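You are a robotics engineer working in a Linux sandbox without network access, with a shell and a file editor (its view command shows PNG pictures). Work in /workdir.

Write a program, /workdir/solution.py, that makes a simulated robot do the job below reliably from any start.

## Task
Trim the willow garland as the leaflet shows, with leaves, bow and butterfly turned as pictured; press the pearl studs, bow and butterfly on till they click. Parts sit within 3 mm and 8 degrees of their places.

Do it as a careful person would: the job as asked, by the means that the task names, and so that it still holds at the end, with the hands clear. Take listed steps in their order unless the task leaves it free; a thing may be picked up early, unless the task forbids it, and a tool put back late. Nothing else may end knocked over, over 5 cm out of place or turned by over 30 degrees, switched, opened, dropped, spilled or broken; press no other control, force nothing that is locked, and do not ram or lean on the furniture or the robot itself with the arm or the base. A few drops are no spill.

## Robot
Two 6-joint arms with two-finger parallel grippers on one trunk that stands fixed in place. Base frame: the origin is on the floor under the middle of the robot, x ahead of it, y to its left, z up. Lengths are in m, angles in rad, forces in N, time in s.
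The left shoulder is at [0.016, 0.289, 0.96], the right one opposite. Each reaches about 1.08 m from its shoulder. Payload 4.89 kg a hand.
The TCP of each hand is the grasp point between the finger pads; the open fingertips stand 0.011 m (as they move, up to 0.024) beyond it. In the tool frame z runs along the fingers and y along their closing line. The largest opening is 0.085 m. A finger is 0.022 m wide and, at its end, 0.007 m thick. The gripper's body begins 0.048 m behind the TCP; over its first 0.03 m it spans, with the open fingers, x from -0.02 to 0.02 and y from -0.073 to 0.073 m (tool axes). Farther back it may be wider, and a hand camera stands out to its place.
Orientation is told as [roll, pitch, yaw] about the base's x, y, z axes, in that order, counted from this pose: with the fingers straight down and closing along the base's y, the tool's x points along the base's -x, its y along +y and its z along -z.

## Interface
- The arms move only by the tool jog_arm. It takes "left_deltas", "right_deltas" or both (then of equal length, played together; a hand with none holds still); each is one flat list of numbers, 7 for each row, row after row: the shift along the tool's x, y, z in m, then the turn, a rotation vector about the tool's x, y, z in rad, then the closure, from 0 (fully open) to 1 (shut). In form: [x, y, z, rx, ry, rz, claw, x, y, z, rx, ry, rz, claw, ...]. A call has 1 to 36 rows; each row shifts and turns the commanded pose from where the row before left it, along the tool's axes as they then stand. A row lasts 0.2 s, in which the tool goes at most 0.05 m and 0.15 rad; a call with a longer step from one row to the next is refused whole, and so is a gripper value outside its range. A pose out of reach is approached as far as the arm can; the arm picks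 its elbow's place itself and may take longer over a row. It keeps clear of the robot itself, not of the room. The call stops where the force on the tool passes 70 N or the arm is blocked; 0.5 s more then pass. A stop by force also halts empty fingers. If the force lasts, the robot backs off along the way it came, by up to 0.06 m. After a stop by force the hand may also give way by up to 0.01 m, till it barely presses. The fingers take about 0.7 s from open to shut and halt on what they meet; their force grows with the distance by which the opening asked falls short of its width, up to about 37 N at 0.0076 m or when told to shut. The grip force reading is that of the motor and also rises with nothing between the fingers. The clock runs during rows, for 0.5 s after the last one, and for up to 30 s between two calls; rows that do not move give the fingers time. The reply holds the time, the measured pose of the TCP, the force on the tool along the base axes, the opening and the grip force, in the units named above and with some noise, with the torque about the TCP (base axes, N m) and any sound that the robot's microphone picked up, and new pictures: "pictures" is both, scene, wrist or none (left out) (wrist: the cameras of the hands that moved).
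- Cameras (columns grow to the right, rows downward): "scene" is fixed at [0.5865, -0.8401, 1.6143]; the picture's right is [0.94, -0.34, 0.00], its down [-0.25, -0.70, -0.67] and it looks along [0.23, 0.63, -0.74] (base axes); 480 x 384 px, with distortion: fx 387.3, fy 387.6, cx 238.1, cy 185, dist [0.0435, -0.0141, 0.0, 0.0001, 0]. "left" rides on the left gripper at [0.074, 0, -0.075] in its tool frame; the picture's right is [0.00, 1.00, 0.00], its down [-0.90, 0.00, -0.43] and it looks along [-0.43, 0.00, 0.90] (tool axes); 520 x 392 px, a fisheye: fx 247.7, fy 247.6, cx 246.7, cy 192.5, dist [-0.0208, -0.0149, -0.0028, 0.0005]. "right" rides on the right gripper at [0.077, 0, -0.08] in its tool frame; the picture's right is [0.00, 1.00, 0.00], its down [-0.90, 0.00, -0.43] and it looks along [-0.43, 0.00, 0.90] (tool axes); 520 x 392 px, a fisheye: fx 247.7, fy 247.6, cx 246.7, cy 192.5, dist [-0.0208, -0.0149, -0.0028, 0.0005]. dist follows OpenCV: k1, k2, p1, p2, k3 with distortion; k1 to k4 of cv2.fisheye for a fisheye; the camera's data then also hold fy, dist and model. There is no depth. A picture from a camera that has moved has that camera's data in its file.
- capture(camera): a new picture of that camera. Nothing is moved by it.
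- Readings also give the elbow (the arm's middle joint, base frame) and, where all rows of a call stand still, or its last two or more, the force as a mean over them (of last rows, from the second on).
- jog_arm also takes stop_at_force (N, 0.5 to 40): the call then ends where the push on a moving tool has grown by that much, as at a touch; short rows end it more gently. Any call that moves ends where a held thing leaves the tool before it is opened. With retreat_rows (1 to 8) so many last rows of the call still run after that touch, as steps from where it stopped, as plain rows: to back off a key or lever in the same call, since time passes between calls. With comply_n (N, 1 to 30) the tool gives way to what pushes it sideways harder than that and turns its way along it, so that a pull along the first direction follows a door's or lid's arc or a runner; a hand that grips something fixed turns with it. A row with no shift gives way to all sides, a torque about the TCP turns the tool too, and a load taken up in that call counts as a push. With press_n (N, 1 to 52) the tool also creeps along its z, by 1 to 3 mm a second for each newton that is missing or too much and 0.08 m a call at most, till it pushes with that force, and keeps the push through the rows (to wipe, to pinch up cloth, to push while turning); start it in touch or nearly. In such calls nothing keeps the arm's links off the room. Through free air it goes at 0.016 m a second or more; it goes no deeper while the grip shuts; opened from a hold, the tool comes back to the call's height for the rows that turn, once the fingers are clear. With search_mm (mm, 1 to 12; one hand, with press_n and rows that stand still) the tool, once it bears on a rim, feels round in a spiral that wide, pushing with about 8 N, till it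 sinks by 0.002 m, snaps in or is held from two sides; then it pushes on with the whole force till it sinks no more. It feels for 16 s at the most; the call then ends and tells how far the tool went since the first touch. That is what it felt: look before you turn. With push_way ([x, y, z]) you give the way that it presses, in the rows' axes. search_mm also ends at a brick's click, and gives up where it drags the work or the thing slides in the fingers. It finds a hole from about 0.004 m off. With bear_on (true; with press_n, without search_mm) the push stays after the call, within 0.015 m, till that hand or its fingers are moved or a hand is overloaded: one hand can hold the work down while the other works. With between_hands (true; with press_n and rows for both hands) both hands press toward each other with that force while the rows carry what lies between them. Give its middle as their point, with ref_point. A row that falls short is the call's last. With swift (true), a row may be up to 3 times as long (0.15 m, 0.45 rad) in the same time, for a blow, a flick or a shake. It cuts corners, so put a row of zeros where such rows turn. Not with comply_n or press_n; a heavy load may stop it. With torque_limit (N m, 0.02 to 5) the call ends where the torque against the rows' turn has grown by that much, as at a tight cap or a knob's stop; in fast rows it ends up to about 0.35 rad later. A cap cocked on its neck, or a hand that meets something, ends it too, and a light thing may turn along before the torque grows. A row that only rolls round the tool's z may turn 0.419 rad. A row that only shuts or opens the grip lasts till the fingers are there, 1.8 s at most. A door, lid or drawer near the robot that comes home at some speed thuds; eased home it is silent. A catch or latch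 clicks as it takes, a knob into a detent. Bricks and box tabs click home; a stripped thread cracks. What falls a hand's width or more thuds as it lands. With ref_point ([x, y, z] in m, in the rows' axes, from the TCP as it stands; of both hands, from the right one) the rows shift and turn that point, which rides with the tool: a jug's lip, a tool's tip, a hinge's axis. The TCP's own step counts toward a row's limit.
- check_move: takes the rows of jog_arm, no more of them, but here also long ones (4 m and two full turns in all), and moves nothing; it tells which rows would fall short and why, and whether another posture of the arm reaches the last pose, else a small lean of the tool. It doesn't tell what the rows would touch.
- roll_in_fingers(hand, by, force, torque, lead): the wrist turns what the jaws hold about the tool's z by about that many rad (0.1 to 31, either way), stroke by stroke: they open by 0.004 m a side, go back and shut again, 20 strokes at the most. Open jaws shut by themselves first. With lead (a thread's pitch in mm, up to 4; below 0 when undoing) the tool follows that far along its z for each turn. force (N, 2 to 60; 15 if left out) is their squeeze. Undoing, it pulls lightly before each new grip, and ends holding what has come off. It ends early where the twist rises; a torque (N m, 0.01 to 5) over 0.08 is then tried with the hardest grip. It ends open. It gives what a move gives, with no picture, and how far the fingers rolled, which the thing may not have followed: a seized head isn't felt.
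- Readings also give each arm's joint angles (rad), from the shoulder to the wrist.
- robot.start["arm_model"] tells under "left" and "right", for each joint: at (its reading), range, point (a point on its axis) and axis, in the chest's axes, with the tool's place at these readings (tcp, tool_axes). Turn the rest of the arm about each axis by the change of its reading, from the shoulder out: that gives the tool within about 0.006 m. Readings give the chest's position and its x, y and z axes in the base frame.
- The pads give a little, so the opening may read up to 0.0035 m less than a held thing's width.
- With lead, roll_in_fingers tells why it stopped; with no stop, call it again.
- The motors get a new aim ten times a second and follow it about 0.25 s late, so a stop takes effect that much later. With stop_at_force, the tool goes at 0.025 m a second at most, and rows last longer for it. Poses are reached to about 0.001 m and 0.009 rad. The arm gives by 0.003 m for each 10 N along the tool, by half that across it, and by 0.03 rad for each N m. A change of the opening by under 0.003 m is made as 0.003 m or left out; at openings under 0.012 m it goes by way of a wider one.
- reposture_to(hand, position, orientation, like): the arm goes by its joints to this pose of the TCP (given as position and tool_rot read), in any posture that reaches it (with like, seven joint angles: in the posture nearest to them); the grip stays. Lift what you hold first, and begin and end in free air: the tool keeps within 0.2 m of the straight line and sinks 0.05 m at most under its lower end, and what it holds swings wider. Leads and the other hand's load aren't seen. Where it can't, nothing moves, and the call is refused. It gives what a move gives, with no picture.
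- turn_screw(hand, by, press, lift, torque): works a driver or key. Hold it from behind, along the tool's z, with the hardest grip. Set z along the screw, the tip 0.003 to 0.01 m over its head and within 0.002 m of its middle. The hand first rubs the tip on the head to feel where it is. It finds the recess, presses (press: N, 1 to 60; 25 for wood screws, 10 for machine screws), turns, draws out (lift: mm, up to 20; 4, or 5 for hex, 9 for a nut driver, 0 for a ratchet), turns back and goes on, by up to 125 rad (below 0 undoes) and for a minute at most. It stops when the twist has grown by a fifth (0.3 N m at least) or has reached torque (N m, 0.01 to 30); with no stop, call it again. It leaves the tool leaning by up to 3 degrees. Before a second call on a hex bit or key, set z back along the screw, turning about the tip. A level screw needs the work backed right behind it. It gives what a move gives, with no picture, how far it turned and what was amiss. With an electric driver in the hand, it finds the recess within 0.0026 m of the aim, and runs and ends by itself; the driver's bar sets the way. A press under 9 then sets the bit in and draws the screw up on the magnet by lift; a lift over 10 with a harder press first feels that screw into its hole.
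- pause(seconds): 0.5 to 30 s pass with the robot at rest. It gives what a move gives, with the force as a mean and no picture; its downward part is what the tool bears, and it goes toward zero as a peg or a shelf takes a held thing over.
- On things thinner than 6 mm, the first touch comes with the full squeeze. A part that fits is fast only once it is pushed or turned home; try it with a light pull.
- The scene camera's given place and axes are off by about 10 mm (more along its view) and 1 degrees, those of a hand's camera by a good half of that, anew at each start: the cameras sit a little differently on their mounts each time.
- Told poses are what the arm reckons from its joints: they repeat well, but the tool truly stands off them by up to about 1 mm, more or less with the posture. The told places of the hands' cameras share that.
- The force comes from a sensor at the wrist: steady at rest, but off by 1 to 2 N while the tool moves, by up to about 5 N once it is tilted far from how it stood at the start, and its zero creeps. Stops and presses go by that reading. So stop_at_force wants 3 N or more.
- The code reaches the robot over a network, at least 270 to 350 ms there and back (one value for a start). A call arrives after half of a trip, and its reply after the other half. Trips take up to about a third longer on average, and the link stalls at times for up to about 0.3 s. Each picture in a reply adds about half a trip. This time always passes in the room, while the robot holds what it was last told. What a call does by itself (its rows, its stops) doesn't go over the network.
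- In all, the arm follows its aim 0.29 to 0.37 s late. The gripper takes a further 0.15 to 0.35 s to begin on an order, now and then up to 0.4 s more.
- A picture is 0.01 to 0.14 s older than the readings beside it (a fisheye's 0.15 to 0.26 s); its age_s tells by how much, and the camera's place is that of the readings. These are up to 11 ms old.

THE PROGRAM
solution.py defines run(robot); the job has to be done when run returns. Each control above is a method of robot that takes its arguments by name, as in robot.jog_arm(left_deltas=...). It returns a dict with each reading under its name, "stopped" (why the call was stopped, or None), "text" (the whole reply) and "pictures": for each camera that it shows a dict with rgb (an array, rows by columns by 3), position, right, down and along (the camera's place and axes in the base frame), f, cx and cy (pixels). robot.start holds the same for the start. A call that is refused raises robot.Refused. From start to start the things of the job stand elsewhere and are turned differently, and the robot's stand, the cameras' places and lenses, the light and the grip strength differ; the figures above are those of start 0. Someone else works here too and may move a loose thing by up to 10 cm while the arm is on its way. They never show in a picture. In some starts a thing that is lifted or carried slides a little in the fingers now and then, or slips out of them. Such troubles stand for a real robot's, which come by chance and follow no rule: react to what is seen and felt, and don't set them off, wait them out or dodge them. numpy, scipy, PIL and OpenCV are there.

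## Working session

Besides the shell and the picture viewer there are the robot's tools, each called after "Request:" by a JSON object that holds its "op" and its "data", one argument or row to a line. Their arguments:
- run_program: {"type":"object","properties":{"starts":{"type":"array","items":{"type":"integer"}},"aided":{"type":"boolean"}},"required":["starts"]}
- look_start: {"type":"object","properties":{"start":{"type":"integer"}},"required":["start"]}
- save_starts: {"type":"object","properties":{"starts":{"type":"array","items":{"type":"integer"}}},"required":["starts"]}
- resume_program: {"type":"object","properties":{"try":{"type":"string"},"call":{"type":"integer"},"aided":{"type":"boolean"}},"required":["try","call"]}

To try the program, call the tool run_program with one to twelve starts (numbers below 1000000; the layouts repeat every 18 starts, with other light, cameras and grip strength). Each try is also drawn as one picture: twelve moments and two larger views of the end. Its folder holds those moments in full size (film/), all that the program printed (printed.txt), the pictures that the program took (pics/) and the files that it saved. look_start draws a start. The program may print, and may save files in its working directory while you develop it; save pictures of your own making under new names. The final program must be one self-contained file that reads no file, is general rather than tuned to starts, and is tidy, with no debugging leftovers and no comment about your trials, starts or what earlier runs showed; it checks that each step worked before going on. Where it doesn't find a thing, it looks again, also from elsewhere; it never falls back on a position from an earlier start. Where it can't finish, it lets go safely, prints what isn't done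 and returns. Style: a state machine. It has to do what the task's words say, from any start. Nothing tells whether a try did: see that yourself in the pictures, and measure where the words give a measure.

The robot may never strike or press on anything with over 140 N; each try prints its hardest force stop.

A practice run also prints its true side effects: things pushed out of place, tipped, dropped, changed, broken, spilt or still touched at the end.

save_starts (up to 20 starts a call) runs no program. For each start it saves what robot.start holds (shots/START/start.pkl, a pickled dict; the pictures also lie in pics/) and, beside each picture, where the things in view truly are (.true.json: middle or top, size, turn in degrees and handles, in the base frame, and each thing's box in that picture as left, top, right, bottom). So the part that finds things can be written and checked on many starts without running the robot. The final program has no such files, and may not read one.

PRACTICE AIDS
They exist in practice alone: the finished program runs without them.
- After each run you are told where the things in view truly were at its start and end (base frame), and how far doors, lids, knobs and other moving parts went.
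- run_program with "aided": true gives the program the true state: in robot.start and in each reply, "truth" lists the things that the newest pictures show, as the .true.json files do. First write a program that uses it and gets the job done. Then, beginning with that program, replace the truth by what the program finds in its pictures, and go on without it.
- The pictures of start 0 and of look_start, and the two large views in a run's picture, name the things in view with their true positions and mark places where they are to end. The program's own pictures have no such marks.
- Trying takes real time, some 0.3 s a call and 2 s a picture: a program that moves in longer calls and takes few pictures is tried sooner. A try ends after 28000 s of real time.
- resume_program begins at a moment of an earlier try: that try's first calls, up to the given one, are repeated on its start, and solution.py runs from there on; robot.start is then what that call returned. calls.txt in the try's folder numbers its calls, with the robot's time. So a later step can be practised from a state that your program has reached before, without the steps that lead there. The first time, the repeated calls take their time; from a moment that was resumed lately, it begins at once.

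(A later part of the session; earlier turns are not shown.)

View /workdir/v/a.png

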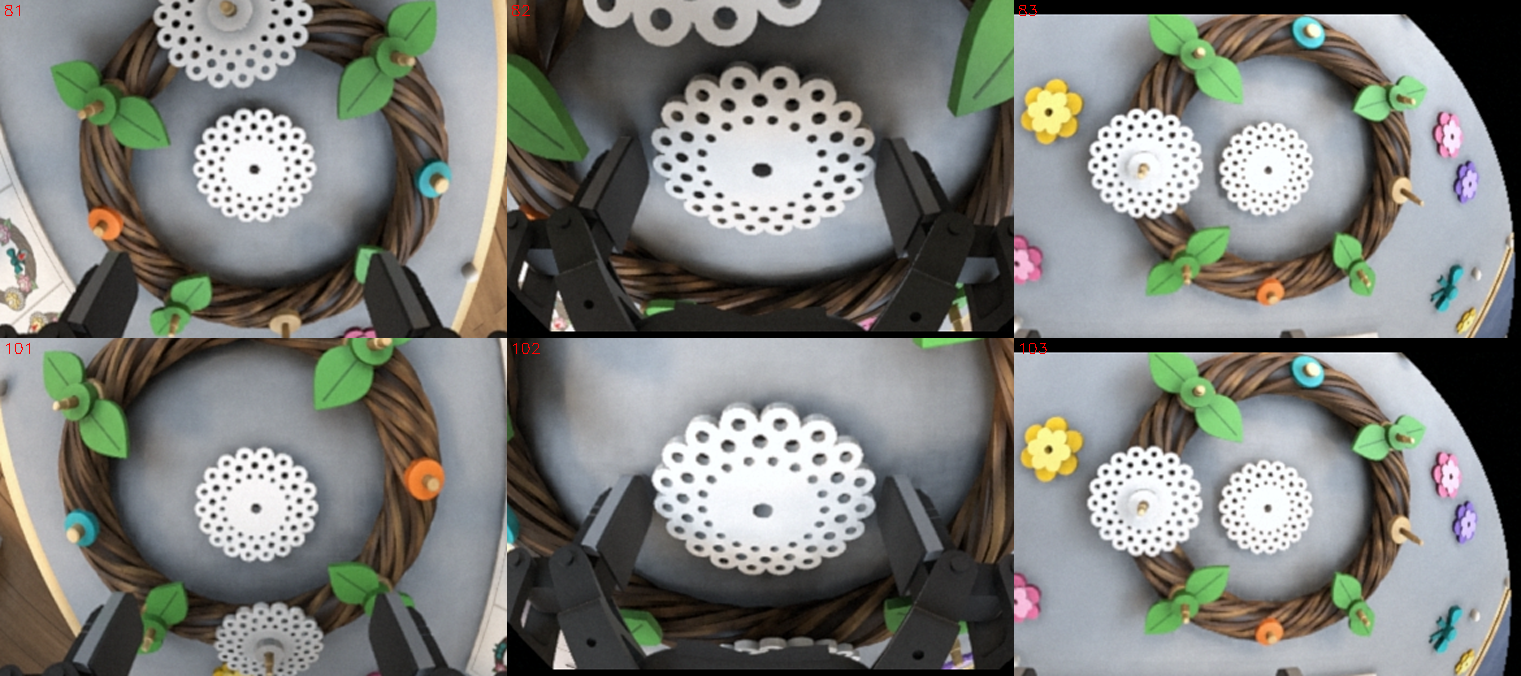

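```bash
cd /workdir; wc -l src/*.py; cat src/c_things.py src/d_arm.py
```

```text
   233 src/a_geom.py
   294 src/b_fit.py
   151 src/c_things.py
   221 src/d_arm.py
   460 src/e_see.py
   286 src/f_plan.py
   568 src/g_job.py
  2213 total


# ---------------------------------------------------------------- the kit (sizes in mm)

def flower_model(tint, edge, petal, wall, heart):
    return Model(Layer(Outline(disc(17), *rosette(6, 9, 17)), 0, 6.4, "petal", "edge"),
                 Layer(Outline(disc(11.7), *rosette(6, 6.3, 11.7, 30)), 6.4, 10, "heart", "wall"),
                 Layer(3.2, 10, 10, "hole"), tint=tint, shades=dict(edge=1, petal=1, wall=1),
                 ground=MAT, edge=edge, petal=petal, wall=wall, heart=heart, hole=np.multiply(edge, 0.5))


def lying_pearl_model():
    """A pearl stud on its side, with its dome towards x."""
    def cut(depth, tip):
        profile = [(-10, 7.45), (1.3, 7.45), (3.4, 6.95), (5.5, 5.2), (7.2, 2.6)]
        half = [(x, math.sqrt(radius ** 2 - depth ** 2)) for x, radius in profile if radius > depth]
        return Outline(polygon(mirrored(half + [(tip, 0)])))

    return Model(Layer(cut(5.5, 5.2), 0.5, 4, "wall"), Layer(cut(1.5, 7.7), 4, 10.9, "dome", "wall"),
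                 Layer(cut(5, 5.6), 10.9, 13.7, "dome"), Layer(cut(6.9, 3.5), 13.7, 14.9, "dome"),
                 tint=white_knobs, shades=dict(dome=1), ground=MAT, wall=(150, 145, 140), dome=(225, 220, 212))


def stub_model(radius, rim, top):
    return Model(Layer(12, -6.5, 0, "disc", "rim"), Layer(radius, 0, 8.3, "tip", "shaft"),
                 ground=WILLOW, rim=rim, disc=top, shaft=(136, 101, 62), tip=(205, 171, 126))


MAT, WILLOW = (140, 142, 147), (106, 90, 78)
ORANGE, TEAL = hue_tint(21, 14, 0.52), hue_tint(182, 30, 0.3)
PEG = Model(Layer(12, -6.5, 0, "disc", "rim"), Layer(3, 0, 21.3, "tip", "shaft"),
            Layer(2.2, 21.3, 29, "tip", "shaft"),
            ground=WILLOW, rim=(111, 81, 50), disc=(192, 155, 110), shaft=(136, 101, 62), tip=(205, 171, 126))
ORANGE_SEAT = stub_model(3.9, (173, 84, 34), (229, 123, 58))
TEAL_SEAT = stub_model(5.0, (29, 97, 90), (50, 139, 138))

BLADE = polygon(mirrored([(0, 0), (5, 5.5), (10, 10.3), (14.5, 12.75), (19.5, 13.8), (25, 12.8), (31, 9.8),
                          (37, 5.2), (43, 0)]))
LEAF_MODEL = Model(Layer(Outline(lambda x, y: BLADE(abs(x), y)), 0, 4.6, "blade", "edge"),
                   Layer(10, 0, 10.8, "hub", "wall"), Layer(3.3, 10.8, 10.8, "hole"),
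                   tint=hue_tint(115, 36, 0.22), shades=dict(edge=1, blade=1, wall=1, hub=1),
                   ground=MAT, edge=(40, 63, 34), blade=(92, 150, 81), wall=(48, 81, 40), hub=(98, 160, 88),
                   hole=(15, 37, 11))
FRILL_MODEL = Model(Layer(Outline(disc(32.5), *rosette(18, 5.5, 32.5)), 0, 3.7, "lace", "edge"),
                    Layer(Outline(*rosette(18, 1.92, 32.95), *rosette(18, 2.09, 26.96, 10),
                                  *rosette(18, 1.54, 20.46)), 3.7, 3.7, "eye"),
                    Layer(10, 3.7, 10.6, "hub", "wall"), Layer(3.2, 10.6, 10.6, "eye"),
                    tint=eyelets, shades=dict(lace=0, eye=1, hub=0),
                    ground=MAT, edge=(98, 96, 96), lace=(215, 210, 207), eye=(55, 52, 49), wall=(141, 138, 136),
                    hub=(220, 213, 209))
PEARL_MODEL = Model(Layer(7.45, 0, 11.3, "dome", "wall"), Layer(6.95, 11.3, 14.2, "dome", "brow"),
                    Layer(4.64, 14.2, 16.5, "dome"), Layer(2.2, 16.5, 17.9, "dome"),
                    tint=white_knobs, shades=dict(dome=1),
                    ground=MAT, wall=(135, 130, 125), brow=(175, 170, 165), dome=(225, 220, 212))
BUTTERFLY_MODEL = Model(
    Layer(Outline(*wings((13.08, 19.97, 9.07), (-1.08, 6, 0), (3.89, 6, 0)),
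                  *wings((-13.95, 14.91, 6.61), (-0.99, 6, 0), (-4.27, 5, 0))), 0.6, 7.6, "wing", "edge"),
    Layer(Outline(*wings((14.11, 20.93, 4.15)), *wings((-13.94, 14.91, 3.12))), 7.9, 7.9, "spot"),
    Layer(7.9, 0, 18.2, "body", "wall"), Layer(5.2, 18.2, 21, "body"),
    tint=hue_tint(20, 16, 0.42), shades=dict(wing=1, spot=0, body=0),
    ground=MAT, edge=(91, 45, 23), wing=(212, 121, 69), spot=(241, 233, 229), wall=(45, 32, 28), body=(74, 64, 60))
BOW_MODEL = Model(
    Layer(Outline(*[polygon(mirrored([(5, 3.3), (33.6, 5.58), (28.67, 0)]), way) for way in (28.4, -28.4)]),
          0, 4.45, "tail", "edge"),
    Layer(Outline(*wings((2.82, 8, 0), (-1.69, 8, 0), (4.21, 27.63, 5.99), (-7.18, 27.48, 7.25))),
          0, 10.4, "loop", "edge"),
    Layer(9.9, 0, 17, "knot", "wall"), Layer(7, 17, 20.1, "knot"),
    tint=TEAL, shades=dict(edge=1, tail=1, loop=1, wall=1, knot=1),
    ground=MAT, edge=(16, 54, 55), tail=(42, 103, 108), loop=(41, 131, 138), wall=(20, 70, 71), knot=(40, 125, 131))


@dataclass(eq=False)
class Hold:
    """A way for the pads to take a part (mm and degrees)."""
    width: float               # between the pads
    height: float              # of the fingertips over the part's base
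    yaws: tuple = range(0, 360, 10)
    contact: float = 0.0       # how far beside the part's axis the pads have to bear
    steepest: float = 90.0     # the most that the hand may be tilted
    firm: bool = True          # whether it is good for putting the part on or righting it, or only for moving it
    offset: float = 0.0        # of the pads' middle along the part's x axis


@dataclass(eq=False)
class Kind:
    """A kind of part; it looks the same after each turn by its period (degrees; 0 if it is round)."""
    name: str
    model: Model
    period: int
    holds: tuple
    like_enough: float = 0.72  # the likeness from which on a picture counts as showing it
    snaps: bool = False
    pointed: bool = False      # the leaflet prescribes how it is turned
    upright: object = None     # for a part that has fallen over: its kind when it stands
    topple: int = 0            # and the turn (degrees) after which it drops back on its base
    from_afar: Model = None    # how it is told where its detail is blurred or overexposed

    @property
    def looks(self):
        """The ways in which it may show in a picture."""
        return [self, dataclasses.replace(self, model=self.from_afar, like_enough=0.78)] if self.from_afar else [self]

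    @property
    def shows_in_shade(self):
        return self.model.tint is not white_knobs


def flower(colour, tint, *colours):
    holds = (Hold(47.2, 1.2, range(0, 360, 60), 8.5, 10), Hold(52, 1.2, range(30, 360, 60), firm=False))
    return Kind(colour + " flower", flower_model(tint, *colours), 60, holds)


def upside_down(kind, hold):
    return Kind("overturned " + kind.name, kind.model.upside_down(), kind.period, (hold,), upright=kind, topple=108)


LEAF = Kind("leaf pair", LEAF_MODEL, 180, (Hold(21, 1.2, range(0, 360, 180), 4), Hold(19, 5.6, firm=False)),
            pointed=True)
FRILL = Kind("lace frill", FRILL_MODEL, 20, (Hold(19, 4.7),), like_enough=0.6,
             from_afar=Model(*FRILL_MODEL.layers, tint=whiteness, shades=dict(lace=1, hub=1),
                             **FRILL_MODEL.colours))
PURPLE = flower("purple", hue_tint(264, 36, 0.14), (62, 46, 88), (115, 88, 165), (90, 72, 120), (172, 148, 212))
YELLOW = flower("yellow", hue_tint(54, 19, 0.34), (100, 76, 26), (220, 178, 54), (135, 105, 28), (250, 232, 132))
PINK = flower("pink", hue_tint(336, 30, 0.12), (108, 55, 72), (212, 115, 150), (158, 92, 116), (240, 182, 206))
PEARL = Kind("pearl stud", PEARL_MODEL, 0, (Hold(15, 3),), snaps=True)
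BUTTERFLY = Kind("butterfly", BUTTERFLY_MODEL, 360, (Hold(16, 9),), like_enough=0.5, snaps=True, pointed=True)
BOW = Kind("bow", BOW_MODEL, 360, (Hold(20, 11.5),), snaps=True, pointed=True)
KINDS = (LEAF, FRILL, PURPLE, YELLOW, PINK, BUTTERFLY, BOW, PEARL)
FALLEN = (Kind("lying pearl stud", lying_pearl_model(), 360,
               (Hold(15, 1, (180,), 5), Hold(16.5, 1.5, range(0, 360, 15), firm=False)),
               upright=PEARL, topple=72),
          upside_down(LEAF, Hold(21, 1.2, (0, 180), 4)), upside_down(FRILL, Hold(76, 1.2, range(10, 360, 20))),
          *(upside_down(kind, Hold(52, 1.2, range(30, 360, 60))) for kind in (PURPLE, YELLOW, PINK)))
SHUT_TIPS, WILLOW_HOLD = Hold(0, 0), Hold(40, -26, (90, 270))
LEAF_TIP_HOLDS = tuple(Hold(21, 0.8, (0, 180), offset=offset) for offset in (40.5, -40.5))

# The leaflet's steps, as parts by seat. Seats count anticlockwise from the orange one, and
# each part ends with its x axis pointing out from the ring's middle.
STEPS = ({1: LEAF, 3: LEAF, 5: LEAF, 7: LEAF},
         {2: FRILL, 6: FRILL},
         {1: PURPLE, 2: YELLOW, 3: PINK, 5: PINK, 6: YELLOW, 7: PURPLE},
         {seat: PEARL for seat in (1, 2, 3, 5, 6, 7)},
         {0: BUTTERFLY, 4: BOW})


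def stacks_after(step):
    return [tuple(parts[seat] for parts in STEPS[:step + 1] if seat in parts) for seat in range(8)]


def step_of(kind):
    return next(step for step, parts in enumerate(STEPS) if kind in parts.values())


# ---------------------------------------------------------------- the arms

FULLY_OPEN = 0.085
WRIST_TO_TCP, WRIST_AHEAD, WRIST_ASIDE = 0.242, 0.1, 0.134
LONGEST_STRETCH, WIDEST_ROLL = 0.81, 2.88
PARKING = np.array([0.44, 0.46])       # of the left hand; the right one's is opposite
STEEP = 0.55                           # the hand's lean from which on it is only taken up over the goal


class Halted(Exception):
    """A move through free air was stopped, or fell short."""


def finger_reach(opening):
    """How far the fingertips stand beyond the TCP."""
    return MM * float(np.interp(opening / MM, [0, 20, 40, 60, 85], [23.8, 24, 22.6, 18.7, 10.9]))


def hand_blocks(opening):
    """The pads, their backs, the linkages and the body, each as eight corners in the tool frame."""
    gap, tip = opening / 2 / MM, finger_reach(opening) / MM
    wide = 45 + gap / 1.5
    ends = (((11, gap, gap + 7, tip), (11, gap, gap + 7, tip - 37.5)),
            ((7.5, gap + 7, gap + 14, tip - 6), (7.5, gap + 7, gap + 14, tip - 37.5)),
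            ((13.5, gap, min(gap + 40, wide), tip - 37), (20, 5, wide, -48)),
            ((20, 0, wide, -48), (35, 0, wide, -78)))
    return [MM * np.array([[x, side * y, z] for half, inner, outer, z in block
                           for x in (-half, half) for y in (inner, outer)])
            for block in ends for side in (1, -1)]


CAMERA_BLOCK = MM * np.array([[x, y, z] for z in (-60, -110) for x in (35, 100) for y in (-25, 25)])
WRIST_BLOCK = MM * np.array([[x, y, z] for z, half in ((-90, 38), (-280, 62))
                             for x in (-half, half) for y in (-half, half)])


@functools.cache
def hand_points(opening, width):
    """Points spread through the hand, its camera, the wrist, and the pads once shut to a width; in the tool frame."""
    z, x, y = (np.linspace([1, 0], [0, 1], count) for count in (4, 5, 6))
    weights = np.einsum("ai,bj,ck->abcijk", z, x, y).reshape(-1, 8)
    blocks = (*hand_blocks(opening), *hand_blocks(width)[:2], CAMERA_BLOCK, WRIST_BLOCK)
    return np.concatenate([weights @ block for block in blocks])


def attitude(yaw, tilt=0.0):
    """Tool axes: at yaw 0 the camera is on the robot's side; tilt swings the fingertips away from it."""
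    return turn(UP * yaw) @ turn([0.0, -tilt, 0.0]) @ FINGERS_DOWN


def slant(pose):
    """How far the fingers lean from straight down."""
    return math.acos(min(1.0, -pose.R[2, 2]))


def unslanted(pose):
    """The pose, or the fingers straight down in its place if it is steep."""
    return Pose(pose.p, attitude(math.atan2(-pose.R[0, 1], pose.R[1, 1]))) if slant(pose) > STEEP else pose


class Arm:
    """One arm with its hand camera; aim is the pose that it was last told to take."""

    def __init__(self, robot, name):
        self.robot, self.name = robot, name
        self.side = 1 if name == "left" else -1
        self.base = np.add(robot.start["chest position"], robot.start["arm_model"][name]["point"][0])
        self.offset = np.zeros(3)
        self.clicked = False
        self.note(robot.start)
        self.aim = self.tool
        self.asked = FULLY_OPEN
        picture = robot.start["pictures"][name]
        self.lens = Lens(picture)
        self.view = View(picture, self.lens)
        self.bracket = self.tool.inverse() @ self.view.told
        self.mount, self.gains = Pose.flat([0, 0, 0]), None

    def note(self, reply):
        angles = reply[self.name + "_tool_rot"]
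        self.tool = Pose(reply[self.name + "_position"] + self.offset,
                         Rotation.from_euler("xyz", angles).as_matrix() @ FINGERS_DOWN)
        self.opening = reply[self.name + "_gripper_width"]
        self.clicked |= bool(re.search(r"heard:.*(snap|click)", reply.get("text", "")))
        self.reply = reply

    def posture(self, pose):
        """At a pose: the heading of the arm's plane, the wrist's roll against it, and the forearm's end in it."""
        wrist = pose.p - WRIST_TO_TCP * pose.R[:, 2] - self.base
        bearing = math.atan2(wrist[1], wrist[0]) + self.side * math.asin(min(1.0, WRIST_ASIDE / length(wrist[:2])))
        across = heading(bearing + math.pi / 2)
        ahead = unit(np.cross(pose.R[:, 2], across))
        roll = math.atan2(-ahead @ pose.R[:, 1], -ahead @ pose.R[:, 0])
        joint = wrist - WRIST_AHEAD * ahead
        return bearing, roll, joint - across * (across @ joint)

    def strain(self, pose):
        """How awkward a pose is; infinite if it is out of reach, near the parked arm or has the forearm low."""
        bearing, roll, joint = self.posture(pose)
        stretch, sideways = length(joint), abs(pose.R[:, 2] @ heading(bearing + math.pi / 2))
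        other_hand = PARKING * [1, -self.side]
        room = min(length((pose.p - back * pose.R[:, 2])[:2] - other_hand) for back in (0, WRIST_TO_TCP))
        if (abs(roll) > WIDEST_ROLL or stretch > LONGEST_STRETCH or sideways > 0.85
                or room < 0.3 or -self.side * bearing > 0.75 or (self.base + joint - pose.p)[2] < 0.1):
            return math.inf
        return 2.3 * slant(pose) + 0.1 * roll ** 2 + 20 * max(0.0, stretch - 0.79)

    def reaches(self, pose):
        return self.strain(pose) < math.inf

    def within_reach(self, pose):
        """The pose, drawn towards the arm's base as far as needed."""
        inward = unit((self.base - pose.p) * [1, 1, 0])
        for _ in range(60):
            if length(self.posture(pose)[2]) < LONGEST_STRETCH:
                break
            pose = pose.shifted(5 * MM * inward)
        return pose

    def route(self, goal, height):
        """Poses that lead up to a safe height, across and down to the goal, within the wrist's range."""
        first, last = (pose.at_height(max(pose.p[2], height)) for pose in (self.aim, goal))
        start, end = unslanted(first), unslanted(last)
        swing = sum(self.posture(end)[:2]) - sum(self.posture(start)[:2])
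        rest = Pose(start.p, turn(UP * swing) @ start.R).twist_to(end)
        count = max(1, math.ceil(max(length(rest[:3]) / 0.045, (abs(swing) + length(rest[3:])) / 0.135)))
        across = [Pose(start.p, turn(UP * swing * share) @ start.R).moved(rest * share)
                  for share in np.arange(count + 1) / count]
        if length(first.twist_to(last) * [1, 1, 1, 0.1, 0.1, 0.1]) < 0.02:
            across = []
        return [self.within_reach(pose) for pose in (first, *across, last)] + [goal]

    def rows(self, goals, step):
        rows, here = [], self.aim
        for goal in goals:
            twist = here.twist_to(goal)
            count = math.ceil(max(length(twist[:3]) / step, length(twist[3:]) / 0.14) - 1e-6)
            for _ in range(count):
                there = here.moved(twist / count)
                change = here.inverse() @ there
                rows.append([*change.p, *turn_vector(change.R)])
                here = there
        return rows

    def play(self, rows, **options):
        """Runs rows and tells whether nothing stopped them; only a pressing or feeling hand may be stopped."""
        claw = 1.0 - self.asked / FULLY_OPEN
        flat = [float(number) for row in rows for number in (*row, claw)]
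        self.note(self.robot.jog_arm(**{self.name + "_deltas": flat}, **options))
        for row in rows:
            self.aim = self.aim @ Pose(np.array(row[:3]), turn(row[3:]))
        stopped, short = self.reply["stopped"], length(self.aim.p - self.tool.p)
        pressing, feeling = "press_n" in options, "stop_at_force" in options or "torque_limit" in options
        if stopped or pressing or short > 3 * MM:
            self.aim = self.tool
        if not pressing and (not feeling if stopped else short > 15 * MM):
            raise Halted(stopped or "the pose is out of reach")
        return not stopped

    def move(self, *goals, step=0.047, still=0, **options):
        """Goes through the goals, then stands still for some rows; tells whether nothing stopped it."""
        rows = self.rows(goals, step)
        rows += [[0.0] * 6] * (still if rows else max(still, 1))
        while len(rows) > 36:
            self.play(rows[:30])
            rows = rows[30:]
        return self.play(rows, **options)

    def settle(self, goal):
        """Comes down to the goal from just above it, making up for what the arm stood off its aim."""
        self.aim = Pose(self.tool.p, self.aim.R)
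        return self.move(goal, step=3 * MM, still=1)

    def feel(self, goal, step=2.5 * MM, force=4.0):
        """Goes straight to the goal, or till it touches something; tells whether the way was free."""
        start = self.aim
        if self.move(goal, step=max(step, length(goal.p - start.p) / 30), stop_at_force=force):
            return True
        way = unit(goal.p - start.p)
        self.aim = Pose(start.p + way * (way @ (self.tool.p - start.p)), goal.R)
        return False

    def press(self, force, **options):
        """Pushes straight down; a hard push is eased off again."""
        for push in (force, 4) if force > 10 else (force,):
            self.move(still=5, press_n=push, push_way=(-self.aim.R[2]).tolist(), **options)

    def grip(self, opening):
        self.asked = min(max(opening, 0.0), FULLY_OPEN)
        self.move(still=2)

    def look(self, *goals):
        """Goes through the goals and returns the hand camera's view from the last."""
        self.move(*goals, still=3, pictures="wrist")
        picture = self.reply["pictures"].get(self.name) or self.robot.capture(camera=self.name)["pictures"][self.name]
        if self.gains is None:
            self.gains = white_balance(picture["rgb"])
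        self.view = View(picture, self.lens, self.mount, self.gains)
        tool = self.view.told @ self.bracket.inverse()
        self.offset = self.offset + tool.p - self.tool.p
        self.aim = self.tool = tool
        self.view.hide([tool.place(block) for block in hand_blocks(self.opening)], 2)
        return self.view

    def outlook(self, pose, bodies):
        """What the camera would have before it at a pose, with some bodies (tool frame) in the hand."""
        view = copy.copy(self.view)
        view.camera, view.hidden = pose @ self.bracket @ self.mount, ~self.lens.usable
        view.hide([pose.place(body) for body in (*hand_blocks(self.opening), *bodies)], 4)
        return view

    def camera_at(self, point, yaw=0.0, tilt=0.0):
        R = attitude(yaw, tilt)
        return self.within_reach(Pose(point - R @ self.bracket.p, R))

    def aimed_at(self, point, yaw, tilt, distance, aside=0.0):
        """The pose from which the camera sees a point at a distance, aside (rad) from its axis."""
        sight = attitude(yaw, tilt) @ self.bracket.R @ [0.0, math.sin(aside), math.cos(aside)]
        return self.camera_at(point - distance * sight, yaw, tilt)
```

```bash
cd /workdir; cat src/g_job.py
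```

```text
# ---------------------------------------------------------------- the job

# Camera places (x, y) from which the ring is sought.
RING_LOOKOUTS = ((0.72, 0.08), (0.64, 0.0), (0.78, 0.2), (0.6, 0.25), (0.8, -0.05), (0.5, 0.1))
# Views of the whole ring: yaw, tilt, distance, and angle off the camera's axis.
CALIBRATION_VIEWS = ((0, 0.3, 0.23, 0), (1.3, 0.3, 0.23, 0), (2.3, -0.2, 0.21, -0.1), (0, -0.15, 0.21, -0.05),
                     (-2.3, -0.2, 0.21, -0.1), (-1.3, 0.2, 0.22, -0.05))
INSPECTION_VIEWS = ((0, 0.3, 0.24, 0), (0, 0.05, 0.24, -0.2))
# Rounds of camera places from which parts are sought: ahead of the ring, beside it, over the table, and tilt.
SURVEYS = ([(-0.15, y, 0.29, 0.0) for y in (0.04, 0.24, 0.44)] + [(0.0, y, 0.29, 0.15) for y in (0.44, 0.24, 0.04)],
           [(-0.19, y, 0.24, 0.1) for y in (-0.02, 0.12, 0.26, 0.4, 0.54)]
           + [(-0.05, y, 0.24, 0.0) for y in (0.54, 0.4, 0.26, 0.12, -0.02)]
           + [(0.07, y, 0.27, 0.2) for y in (0.05, 0.2, 0.35, 0.5)])
# Camera places from which one part is sought: ahead of where it was, beside it, and over the table.
SEARCH_VIEWS = ((-0.06, -0.08, 0.25), (-0.13, 0.0, 0.26), (-0.06, 0.08, 0.25), (0.0, 0.0, 0.24))
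NEEDED = collections.Counter(kind for parts in STEPS for kind in parts.values())
SHOULDER = 0.0213              # where the pegs get thicker, over their discs
EMPTY = 2 * MM                 # the opening under which shut fingers have nothing in them
MOST_SETBACKS = 12             # in a row, with no part put on
MOST_TASKS = 90                # in the whole job


class Job:
    """The state machine: each state is a method that does one thing and returns the next state."""

    def __init__(self, robot):
        self.refusal = robot.Refused
        self.arms = [Arm(robot, "right"), Arm(robot, "left")]
        self.arm = self.arms[1]
        self.garland, self.parts = Garland(), []
        self.planner = Planner(self.arms, self.garland, self.parts)
        self.seat_heights = {}
        self.rest_height = max(arm.tool.p[2] for arm in self.arms)
        self.task = self.held = self.width = self.trouble = None
        self.setbacks = self.surveys = self.tasks = 0
        self.thumbed, self.turned_leaves = set(), []

    def step(self, state):
        """Runs a state, and deals with a halted or refused move, or a fit that breaks down, in it."""
        try:
            return state()
        except (Halted, self.refusal, ValueError, cv2.error) as reason:
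            if state in (self.give_up, self.finish):
                return self.report
            if self.held and (not self.holding() or self.threaded()):
                return self.lost
            return self.setback(f"the step was broken off ({reason})", self.back_off, 4)

    def run(self):
        state = self.find_ring
        while state:
            state = self.step(state)

    # ------------------------------------------------------------ helpers

    @property
    def travel_height(self):
        return self.garland.table + TRAVEL_HEIGHT if self.garland.pose else self.rest_height

    def go(self, pose):
        self.arm.move(*self.arm.route(pose, self.travel_height))

    def look_from(self, pose):
        return self.arm.look(*self.arm.route(pose, self.travel_height))

    def look_round(self, ways):
        """Takes views of the whole ring, from a little farther off after each setback."""
        arm, middle = self.arm, self.garland.pose.p
        arm.asked, bearing = FULLY_OPEN, arm.posture(Pose(middle, attitude(0)))[0]
        return [self.look_from(arm.aimed_at(middle, bearing + yaw, tilt, distance + 0.01 * self.setbacks, aside))
                for yaw, tilt, distance, aside in ways]

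    def rise(self):
        self.arm.move(self.arm.aim.at_height(max(self.travel_height, self.arm.aim.p[2])))

    def park(self):
        self.go(Pose(np.r_[PARKING * [1, self.arm.side], self.rest_height], attitude(0)))

    def use(self, arm):
        """Makes an arm the working one, with the other out of its way."""
        if arm is not self.arm:
            self.park()
            self.arm = arm
        if arm in self.seat_heights:
            self.garland.pose = self.garland.pose.at_height(self.seat_heights[arm])

    def setback(self, trouble, state, weight=1):
        """Notes what went wrong and goes on with a state, unless that has happened too often."""
        print("Setback:", trouble)
        self.trouble = trouble
        self.setbacks += weight
        return state if self.setbacks <= MOST_SETBACKS else self.give_up

    def wanted(self):
        """The first unfinished step, and the parts that it still wants by seat."""
        for step, parts in enumerate(STEPS):
            wanted = {seat: kind for seat, kind in parts.items() if kind not in self.garland.stacks[seat]}
            if wanted:
                return step, wanted
        return None, {}

    def missing(self):
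        """How many parts of each kind are neither on the ring nor known on the table."""
        known = itertools.chain(*self.garland.stacks, (part.sort for part in self.parts))
        return NEEDED - collections.Counter(known)

    def enlist(self, found):
        """Adds to the known parts, keeping of each kind the likeliest, as many as are needed."""
        fresh = [part for part in found if not any(part.matches(known, 12 * MM) for known in self.parts)]
        ranked = sorted(self.parts + fresh, key=lambda part: -part.likeness)
        self.parts.clear()
        for part in ranked:
            if self.missing()[part.sort]:
                self.parts.append(part)
        self.planner.table_points += [part.pose.p for part in fresh if part.likeness > 0.8 and not part.views]

    def goal(self):
        """Where the task's part is to be."""
        task = self.task
        if task.seat is None:
            return task.place
        return self.garland.place_for(task.part.kind, task.seat) @ Pose.flat([0, 0, 0], math.radians(task.spin))

    def askew(self, part, seat):
        """Whether a part on a seat is turned too far; less is asked after repeated setbacks."""
        error = part.pose.yaw - seat_on(self.garland.pose, seat).yaw
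        return part.kind.pointed and (abs(wrap(error, math.radians(part.kind.period)))
                                      > math.radians(5 if self.setbacks < 4 else 7))

    def take_on(self, task):
        self.task = task
        self.use(task.arm)
        self.arm.clicked = False

    def on_peg(self, height):
        """A height over the disc of the task's seat, counted from the goal instead."""
        return self.garland.pose.p[2] + height - self.goal().p[2]

    def peg_tip(self):
        return self.on_peg(seat_model(self.task.seat, ()).height)

    def threaded(self):
        """Whether the held part may be on its peg, so that raising it would lift the ring."""
        return (self.task.seat is not None and self.height() < self.peg_tip()
                and length(((self.arm.tool @ self.held).p - self.goal().p)[:2]) < 10 * MM)

    def tool_for(self, above):
        """The tool's pose that has the held part so far above its goal."""
        return self.goal().shifted(UP * above) @ self.held.inverse()

    def height(self):
        """How far the held part is above its goal."""
        return (self.arm.tool @ self.held).p[2] - self.goal().p[2]

    def holding(self):
        return abs(self.arm.opening - self.width) < 2.5 * MM

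    def let_go(self):
        self.arm.grip(self.task.hold.width * MM + 9 * MM)
        self.held = None

    def measure_held(self, view):
        """Measures the part in the fingers, then hides it in the view; tells whether it was seen."""
        kind, tool = self.task.part.kind, self.arm.tool
        part = in_hand(view, kind, tool, tool @ self.held)
        if part.likeness > 0.5:
            self.held = tool.inverse() @ part.pose
        view.hide([(tool @ self.held).place(kind.model.hull)], 4)
        return part.likeness > 0.5

    # ------------------------------------------------------------ states: looking

    def find_ring(self):
        for arm in self.arms:
            self.use(arm)
            for x, y in RING_LOOKOUTS:
                view = self.look_from(arm.camera_at([x, y * arm.side, self.rest_height + 0.04]))
                self.garland.pose = self.garland.discover(view)
                if self.garland.pose:
                    return self.calibrate
        self.trouble = "the ring was not found"
        return self.give_up

    def calibrate(self):
        """Finds how the working arm's camera truly sits, from views all round the ring."""
        arm, views = self.arm, self.look_round(CALIBRATION_VIEWS)
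        found = calibrated(self.garland, views)
        if found is None:
            self.garland.pose = next(filter(None, map(self.garland.discover, views[::-1])), self.garland.pose)
            return self.setback("the views of the ring disagree", self.calibrate)
        arm.mount, self.garland.pose = found
        self.garland.home, self.seat_heights[arm] = self.garland.pose.p, self.garland.pose.p[2]
        self.planner.table_points += [seat_on(self.garland.pose, seat).p for seat in range(8)]
        self.enlist(standing(self.scan(SURVEYS[0]), KINDS, self.garland))
        waiting = [other for other in self.arms if other not in self.seat_heights]
        if waiting:
            self.use(waiting[0])
        return self.calibrate if waiting else self.choose

    def scan(self, places):
        """Takes views of the working arm's side of the table."""
        arm, ring = self.arm, self.garland.pose
        arm.asked = FULLY_OPEN
        views = [self.look_from(arm.camera_at(ring.place([x, y * arm.side, z - SEAT_HEIGHT]), ring.yaw, tilt))
                 for x, y, z, tilt in places]
        self.planner.table_views += views
        return views

    def seek_out(self, views, kind):
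        """Enlists the missing parts of a kind that some views show, however they lie."""
        found = sought(views, kind, self.garland, self.parts, self.missing()[kind])
        self.enlist(found)
        return found

    def survey(self):
        """Looks the whole table over again for what is missing; once work has begun, that may have fallen."""
        self.surveys += 1
        for arm in sorted(self.arms, key=lambda arm: arm is not self.arm):
            if self.missing():
                self.use(arm)
                views = self.scan(SURVEYS[self.surveys % len(SURVEYS)])
                for kind in self.missing() if self.task else ():
                    self.seek_out(views, kind)
                self.enlist(standing(views, self.missing(), self.garland))
        return self.choose

    def search_near(self):
        """Looks for the task's part round where it was last known."""
        arm, part = self.arm, self.task.part
        if part in self.parts:
            self.parts.remove(part)
        arm.asked = FULLY_OPEN
        middle = np.r_[part.pose.p[:2], self.garland.table]
        bearing = arm.posture(Pose(middle, attitude(0)))[0]
        views = [self.look_from(arm.camera_at(middle + turn(UP * bearing) @ offset, bearing, 0.1))
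                 for offset in SEARCH_VIEWS]
        self.planner.table_views += views
        seats = {view: len(self.garland.in_sight(view, self.garland.pose)) for view in views}
        best = max(views, key=seats.get)
        ring_lost = not self.garland.follow(best) and seats[best] > 3
        for found in self.seek_out(views, part.sort):
            found.shifted = part.shifted and not found.views
        if ring_lost:
            return self.setback("the ring is not where it was", self.refind_ring)
        return self.survey if self.missing()[part.sort] else self.choose

    def choose(self):
        step, wanted = self.wanted()
        if not wanted:
            return self.inspect
        if self.missing() and not self.surveys:
            return self.survey
        self.tasks += 1
        if self.tasks > MOST_TASKS:
            self.trouble = "the job is not getting on"
            return self.give_up
        task = self.planner.next_task(step, wanted, self.arm)
        if task is None:
            self.parts[:] = [part for part in self.parts if part.sort not in wanted.values()]
            names = " or ".join(dict.fromkeys(kind.name for kind in wanted.values()))
            return self.setback(f"no {names} was found within reach", self.survey, 4)
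        self.take_on(task)
        if isinstance(task, Slide):
            return self.slide_ring
        if task.seat is not None and self.garland.bears(task.part, task.seat):
            return self.judge if task.part.views else self.verify
        return self.approach

    # ------------------------------------------------------------ states: taking a part

    def approach(self):
        """Goes over the part and measures it."""
        task, part = self.task, self.task.part
        self.arm.asked = min(task.hold.width * MM + SPARE_OPENING, FULLY_OPEN)
        view = self.look_from((part.pose @ task.grasp).at_height(self.travel_height))
        if part.views:
            found = measured([view], part.kind, part.pose)
            found = found if found.likeness > 0.45 else None
        else:
            found = recognised(view, part.kind, part.pose, 15 * MM, part.kind.like_enough - 0.05)
        if found is None:
            return self.setback(f"the {part.kind.name} is not where it was", self.search_near)
        moved = length(part.pose.twist_to(found.pose) * [1, 1, 1, 0, 0, 0.03]) > 7 * MM
        part.pose = found.pose
        return self.setback(f"the {part.kind.name} has moved", self.choose) if moved else self.descend

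    def descend(self):
        """Brings the open fingers down round the part, and checks that it stands between them."""
        arm, part = self.arm, self.task.part
        above, pose = arm.view, part.pose @ self.task.grasp
        before = pose.shifted(0.024 * part.pose.R[:, 2])
        arm.move(arm.within_reach(before.at_height(max(before.p[2], arm.aim.p[2] - 0.02))), before)
        if arm.feel(pose, 4 * MM, 5.0) or arm.tool.p[2] - pose.p[2] < 2.5 * MM:
            found = measured([above, arm.look()], part.kind, part.pose)
            if (found.likeness > 0.3 or not part.kind.shows_in_shade) and found.matches(part, 3 * MM):
                part.pose = found.pose
                return self.close
        return self.missed("did not come down round")

    def missed(self, how):
        self.planner.misses.append(self.task.part.pose @ self.task.grasp)
        self.rise()
        return self.setback(f"the fingers {how} the {self.task.part.kind.name}", self.search_near, 2)

    def close(self):
        arm, task = self.arm, self.task
        pose = task.part.pose @ task.grasp
        if length((pose.p - arm.tool.p)[:2]) > 1.5 * MM or pose.p[2] < arm.tool.p[2] - 1.2 * MM:
            arm.move(pose.shifted(UP * 3 * MM), pose, step=3 * MM)
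        arm.grip(0.0)
        self.width = task.hold.width * MM
        if not self.holding():
            arm.grip(task.hold.width * MM + SPARE_OPENING)
            return self.missed("did not close on")
        held = arm.tool.inverse() @ task.part.pose
        self.held = Pose(held.p * [1, 0, 1], held.R)
        return self.set_down if task.seat is None else self.carry

    def slide_ring(self):
        """Takes hold of the willow and slides the ring off a part that the fingers cannot get at."""
        arm, task, garland = self.arm, self.task, self.garland
        arm.asked = opening = WILLOW_HOLD.width * MM + SPARE_OPENING
        garland.follow(self.look_from((garland.pose @ task.grasp).at_height(self.travel_height)))
        pose = garland.pose @ task.grasp
        arm.move(pose.shifted(UP * 0.04))
        if arm.feel(pose, 4 * MM, 5.0):
            try:
                arm.grip(0.0)
                if arm.opening > WILLOW_RADIUS:
                    arm.feel(pose.shifted(task.shift), 4 * MM, 20.0)
            finally:
                arm.grip(opening)
            garland.pose = garland.pose.shifted((arm.tool.p - pose.p) * [1, 1, 0])
        else:
            self.planner.misses.append(pose)
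        self.rise()
        return self.setback(f"the ring was in the way of the {task.part.kind.name}", self.search_near)

    def lost(self):
        """The part has left the pads: it has fallen, or it is caught somewhere in the hand."""
        part, threaded, caught = self.task.part, self.threaded(), self.arm.opening > EMPTY
        if caught and not threaded:
            self.held, self.width = self.task.grasp.inverse(), self.arm.opening
            return self.setback(f"the {part.kind.name} has shifted off the pads", self.put_back)
        part.pose, self.held = self.arm.tool @ self.held, None
        if caught:
            self.let_go()
        self.rise()
        return self.setback(f"the {part.kind.name} slipped out", self.verify if threaded else self.search_near)

    def back_off(self):
        """Withdraws the arm from where it was halted."""
        if self.task:
            self.planner.misses.append(self.tool_for(0.0) if self.held else self.task.part.pose @ self.task.grasp)
        self.park()
        if len(self.seat_heights) < len(self.arms):
            return self.find_ring
        return self.put_back if self.held else self.choose

    def put_back(self):
        """Takes the held part back to where it was."""
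        self.task.seat, self.task.place = None, self.task.part.pose
        if not self.arm.reaches(self.tool_for(0.03)):
            self.held = self.task.grasp.inverse()
        return self.set_down

    def set_down(self):
        """Puts the held part in its place on the table."""
        part = self.task.part
        self.go(self.tool_for(15 * MM))
        if self.holding():
            self.arm.feel(self.tool_for(-1.5 * MM))
        if not self.holding():
            return self.lost
        part.pose, part.shifted = self.goal(), True
        self.let_go()
        self.rise()
        if part.views:
            return self.setback(f"the {part.kind.name} had to be set straight", self.search_near)
        return self.search_near if self.setbacks else self.choose

    # ------------------------------------------------------------ states: putting it on

    def lookout(self):
        """The pose near the seat from which the camera sees the ring best, past the held part."""
        arm, above = self.arm, self.tool_for(0.0).at_height(self.travel_height)
        frame = turn(UP * (self.goal().yaw + math.radians(self.task.yaw)))
        body = self.held.place(self.task.part.kind.model.hull)

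        def worth(pose):
            seats = self.garland.in_sight(arm.outlook(pose, [body]), self.garland.pose)
            return min(len(seats), 5) + 1.5 * (self.task.seat in seats) - 15 * length(pose.p - above.p)

        poses = [above.shifted(frame @ [ahead, aside, 0]) for ahead in (0, 0.03, 0.06, -0.04, -0.08)
                 for aside in (0, 0.04, -0.04)]
        inside = [pose for pose in poses if length((pose.p - self.garland.pose.p)[:2]) < RING_RADIUS + 0.04]
        return max(filter(arm.reaches, inside), key=worth, default=above)

    def carry(self):
        """Brings the part over the ring and measures both."""
        view = self.look_from(self.lookout())
        if not self.holding():
            return self.lost
        seen = self.measure_held(view)
        if not self.garland.follow(view, self.task.seat):
            return self.setback("the ring is not where it was", self.refind_ring)
        slide = self.task.grasp @ self.held
        if seen and slide.lean < 0.2 and length(slide.p) < 8 * MM:
            if slide.lean < 0.09 and not self.arm.reaches(self.tool_for(0.03)):
                self.held = self.task.grasp.inverse() @ Pose.flat(slide.p, slide.yaw)
            if self.arm.reaches(self.tool_for(0.03)):
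                return self.thread
            self.planner.misses.append(self.goal() @ self.task.grasp)
        return self.setback(f"the {self.task.part.kind.name} sits badly in the fingers", self.put_back)

    def refind_ring(self):
        arm, ring = self.arm, self.garland.pose
        for yaw in (0.0, 0.8, -0.8):
            view = self.look_from(arm.aimed_at(ring.p, ring.yaw + yaw, 0.0, 0.28, -0.4))
            if self.held:
                view.hide([(arm.tool @ self.held).place(self.task.part.kind.model.hull)], 4)
            self.garland.pose = (self.garland.discover(view) or ring).at_height(ring.p[2])
            if self.garland.follow(view):
                break
        return self.carry if self.held else self.choose

    def thread(self):
        """Lowers the part over its peg, feeling for the hole where it bears on the peg's tip or shoulder."""
        arm, kind, tip = self.arm, self.task.part.kind, self.peg_tip()
        past = (tip if kind.snaps else self.on_peg(SHOULDER)) - 3 * MM
        self.go(self.tool_for(tip + 12 * MM))
        if self.holding():
            arm.settle(self.tool_for(tip + 4 * MM))
            arm.feel(self.tool_for(3.5 * MM if kind.snaps else -0.5 * MM))
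        pushes = 0
        while self.holding() and self.height() > past and pushes < 5:
            arm.press(8, **{"search_mm": 4} if pushes % 2 else {})
            pushes += 1
        if not self.holding():
            return self.lost
        if self.height() > tip - 2 * MM:
            self.rise()
            return self.setback(f"the {kind.name} did not go over its peg", self.carry)
        return self.straighten if pushes > 1 and kind.pointed else self.seat

    def straighten(self):
        """Turns the part on its peg, since it may have rolled in the fingers."""
        arm = self.arm
        for _ in range(2):
            self.measure_held(arm.look())
            part = arm.tool @ self.held
            error = wrap(self.goal().yaw - part.yaw)
            if abs(error) < 0.035 or arm.clicked:
                break
            straight = Pose(part.p, turn(UP * error) @ part.R) @ self.held.inverse()
            arm.move(straight.shifted(UP * 2.5 * MM), straight, step=2.5 * MM)
        return self.seat

    def seat(self):
        """Presses the part till it clicks, if it is one that does, and lets go."""
        arm, kind = self.arm, self.task.part.kind
        for force in (5, 16, 25, 32) if kind.snaps else ():
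            if self.holding() and not arm.clicked:
                arm.press(force)
        self.task.part.pose, self.task.part.views = self.goal(), None
        self.let_go()
        return self.thumb if kind.snaps and not arm.clicked else self.verify

    def thumb(self):
        """Presses on the part's top with the shut fingertips; hard only on one that is there to be snapped on."""
        arm, task, kind = self.arm, self.task, self.task.part.kind
        top = self.goal().shifted(UP * kind.model.height) @ grasp(SHUT_TIPS, task.yaw, task.tilt)
        self.rise()
        arm.grip(0.0)
        self.go(top.shifted(UP * (self.peg_tip() + 5 * MM)))
        arm.press(5)
        if arm.tool.p[2] > top.p[2] - 2 * MM:
            self.thumbed.add((task.seat, kind))
            for force in (25, 40) if kind.snaps else ():
                if not arm.clicked:
                    arm.press(force)
        self.rise()
        arm.grip(task.hold.width * MM + SPARE_OPENING)
        return self.verify

    def verify(self):
        """Checks from above that the part is on its seat."""
        arm, task, part = self.arm, self.task, self.task.part
        view = self.look_from((self.goal() @ task.grasp).at_height(self.travel_height))
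        self.garland.follow(view, without=task.seat)
        part.pose = self.goal()
        found = recognised(view, part.kind, part.pose, 4 * MM, 0.5)
        if found and found.matches(part, 3 * MM):
            part.pose = found.pose
        elif not arm.clicked:
            return self.setback(f"the {part.kind.name} was not seen on its seat", self.search_near)
        return self.judge

    def judge(self):
        """Decides what a part that is on its peg still needs."""
        task, kind = self.task, self.task.part.kind
        if self.askew(task.part, task.seat):
            return self.setback(f"the {kind.name} is turned wrongly", self.align)
        high = task.part.pose.p[2] > self.goal().p[2] + 3 * MM
        if (high or kind.snaps) and not self.arm.clicked and (task.seat, kind) not in self.thumbed:
            return self.setback(f"the {kind.name} is not home", self.thumb)
        self.garland.stacks[task.seat] += (kind,)
        self.parts.remove(task.part)
        self.setbacks = 0
        return self.choose

    def align(self):
        """Takes hold of the part on its peg again and turns it."""
        arm, task, part = self.arm, self.task, self.task.part
        pose, twist = part.pose @ task.grasp, part.pose.twist_to(self.goal()) * [0, 0, 0, 1, 1, 1]
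        arm.asked = task.hold.width * MM + SPARE_OPENING
        self.go(pose.shifted(UP * 0.024))
        if arm.feel(pose, 4 * MM, 5.0) or arm.tool.p[2] - pose.p[2] < 2.5 * MM:
            try:
                arm.grip(0.0)
                if arm.opening > EMPTY:
                    arm.move(*[part.pose.moved(twist * k / 6) @ task.grasp for k in range(1, 7)], torque_limit=0.3)
            finally:
                self.let_go()
        self.rise()
        return self.inspect if part.kind in self.garland.stacks[task.seat] else self.verify

    def inspect(self):
        """Checks on the finished garland that no leaf pair has been turned since it was put on."""
        views = self.look_round(INSPECTION_VIEWS)
        if not any([self.garland.follow(view) for view in views]):
            return self.setback("the ring is not where it was", self.refind_ring, 2)
        leaves = {seat: covered(views, LEAF, seat, self.garland) for seat in STEPS[step_of(LEAF)]}
        self.turned_leaves = [seat for seat, leaf in leaves.items() if leaf.likeness > 0.6 and self.askew(leaf, seat)]
        task = cheapest(self.planner.adjusting(leaves[seat], seat) for seat in self.turned_leaves)
        if task is None:
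            return self.finish
        self.take_on(task)
        return self.setback(f"the leaf pair on seat {task.seat} has been turned", self.align)

    # ------------------------------------------------------------ states: ending

    def give_up(self):
        """Lets go of what is held: on its peg if it is there, or else on the table."""
        print("Giving up:", self.trouble)
        if self.held and not self.threaded():
            self.put_back()
            self.go(self.tool_for(15 * MM))
            self.arm.feel(self.tool_for(-1.5 * MM))
        if self.held:
            self.let_go()
        return self.finish

    def finish(self):
        self.park()
        return self.report

    def report(self):
        undone = [f"{kind.name} on seat {seat}" for parts in STEPS for seat, kind in parts.items()
                  if kind not in self.garland.stacks[seat]]
        undone += [f"turning the leaf pair on seat {seat} straight" for seat in self.turned_leaves]
        print("Not done: " + ", ".join(undone) if undone else "The garland is trimmed.")


def run(robot):
    Job(robot).run()
```

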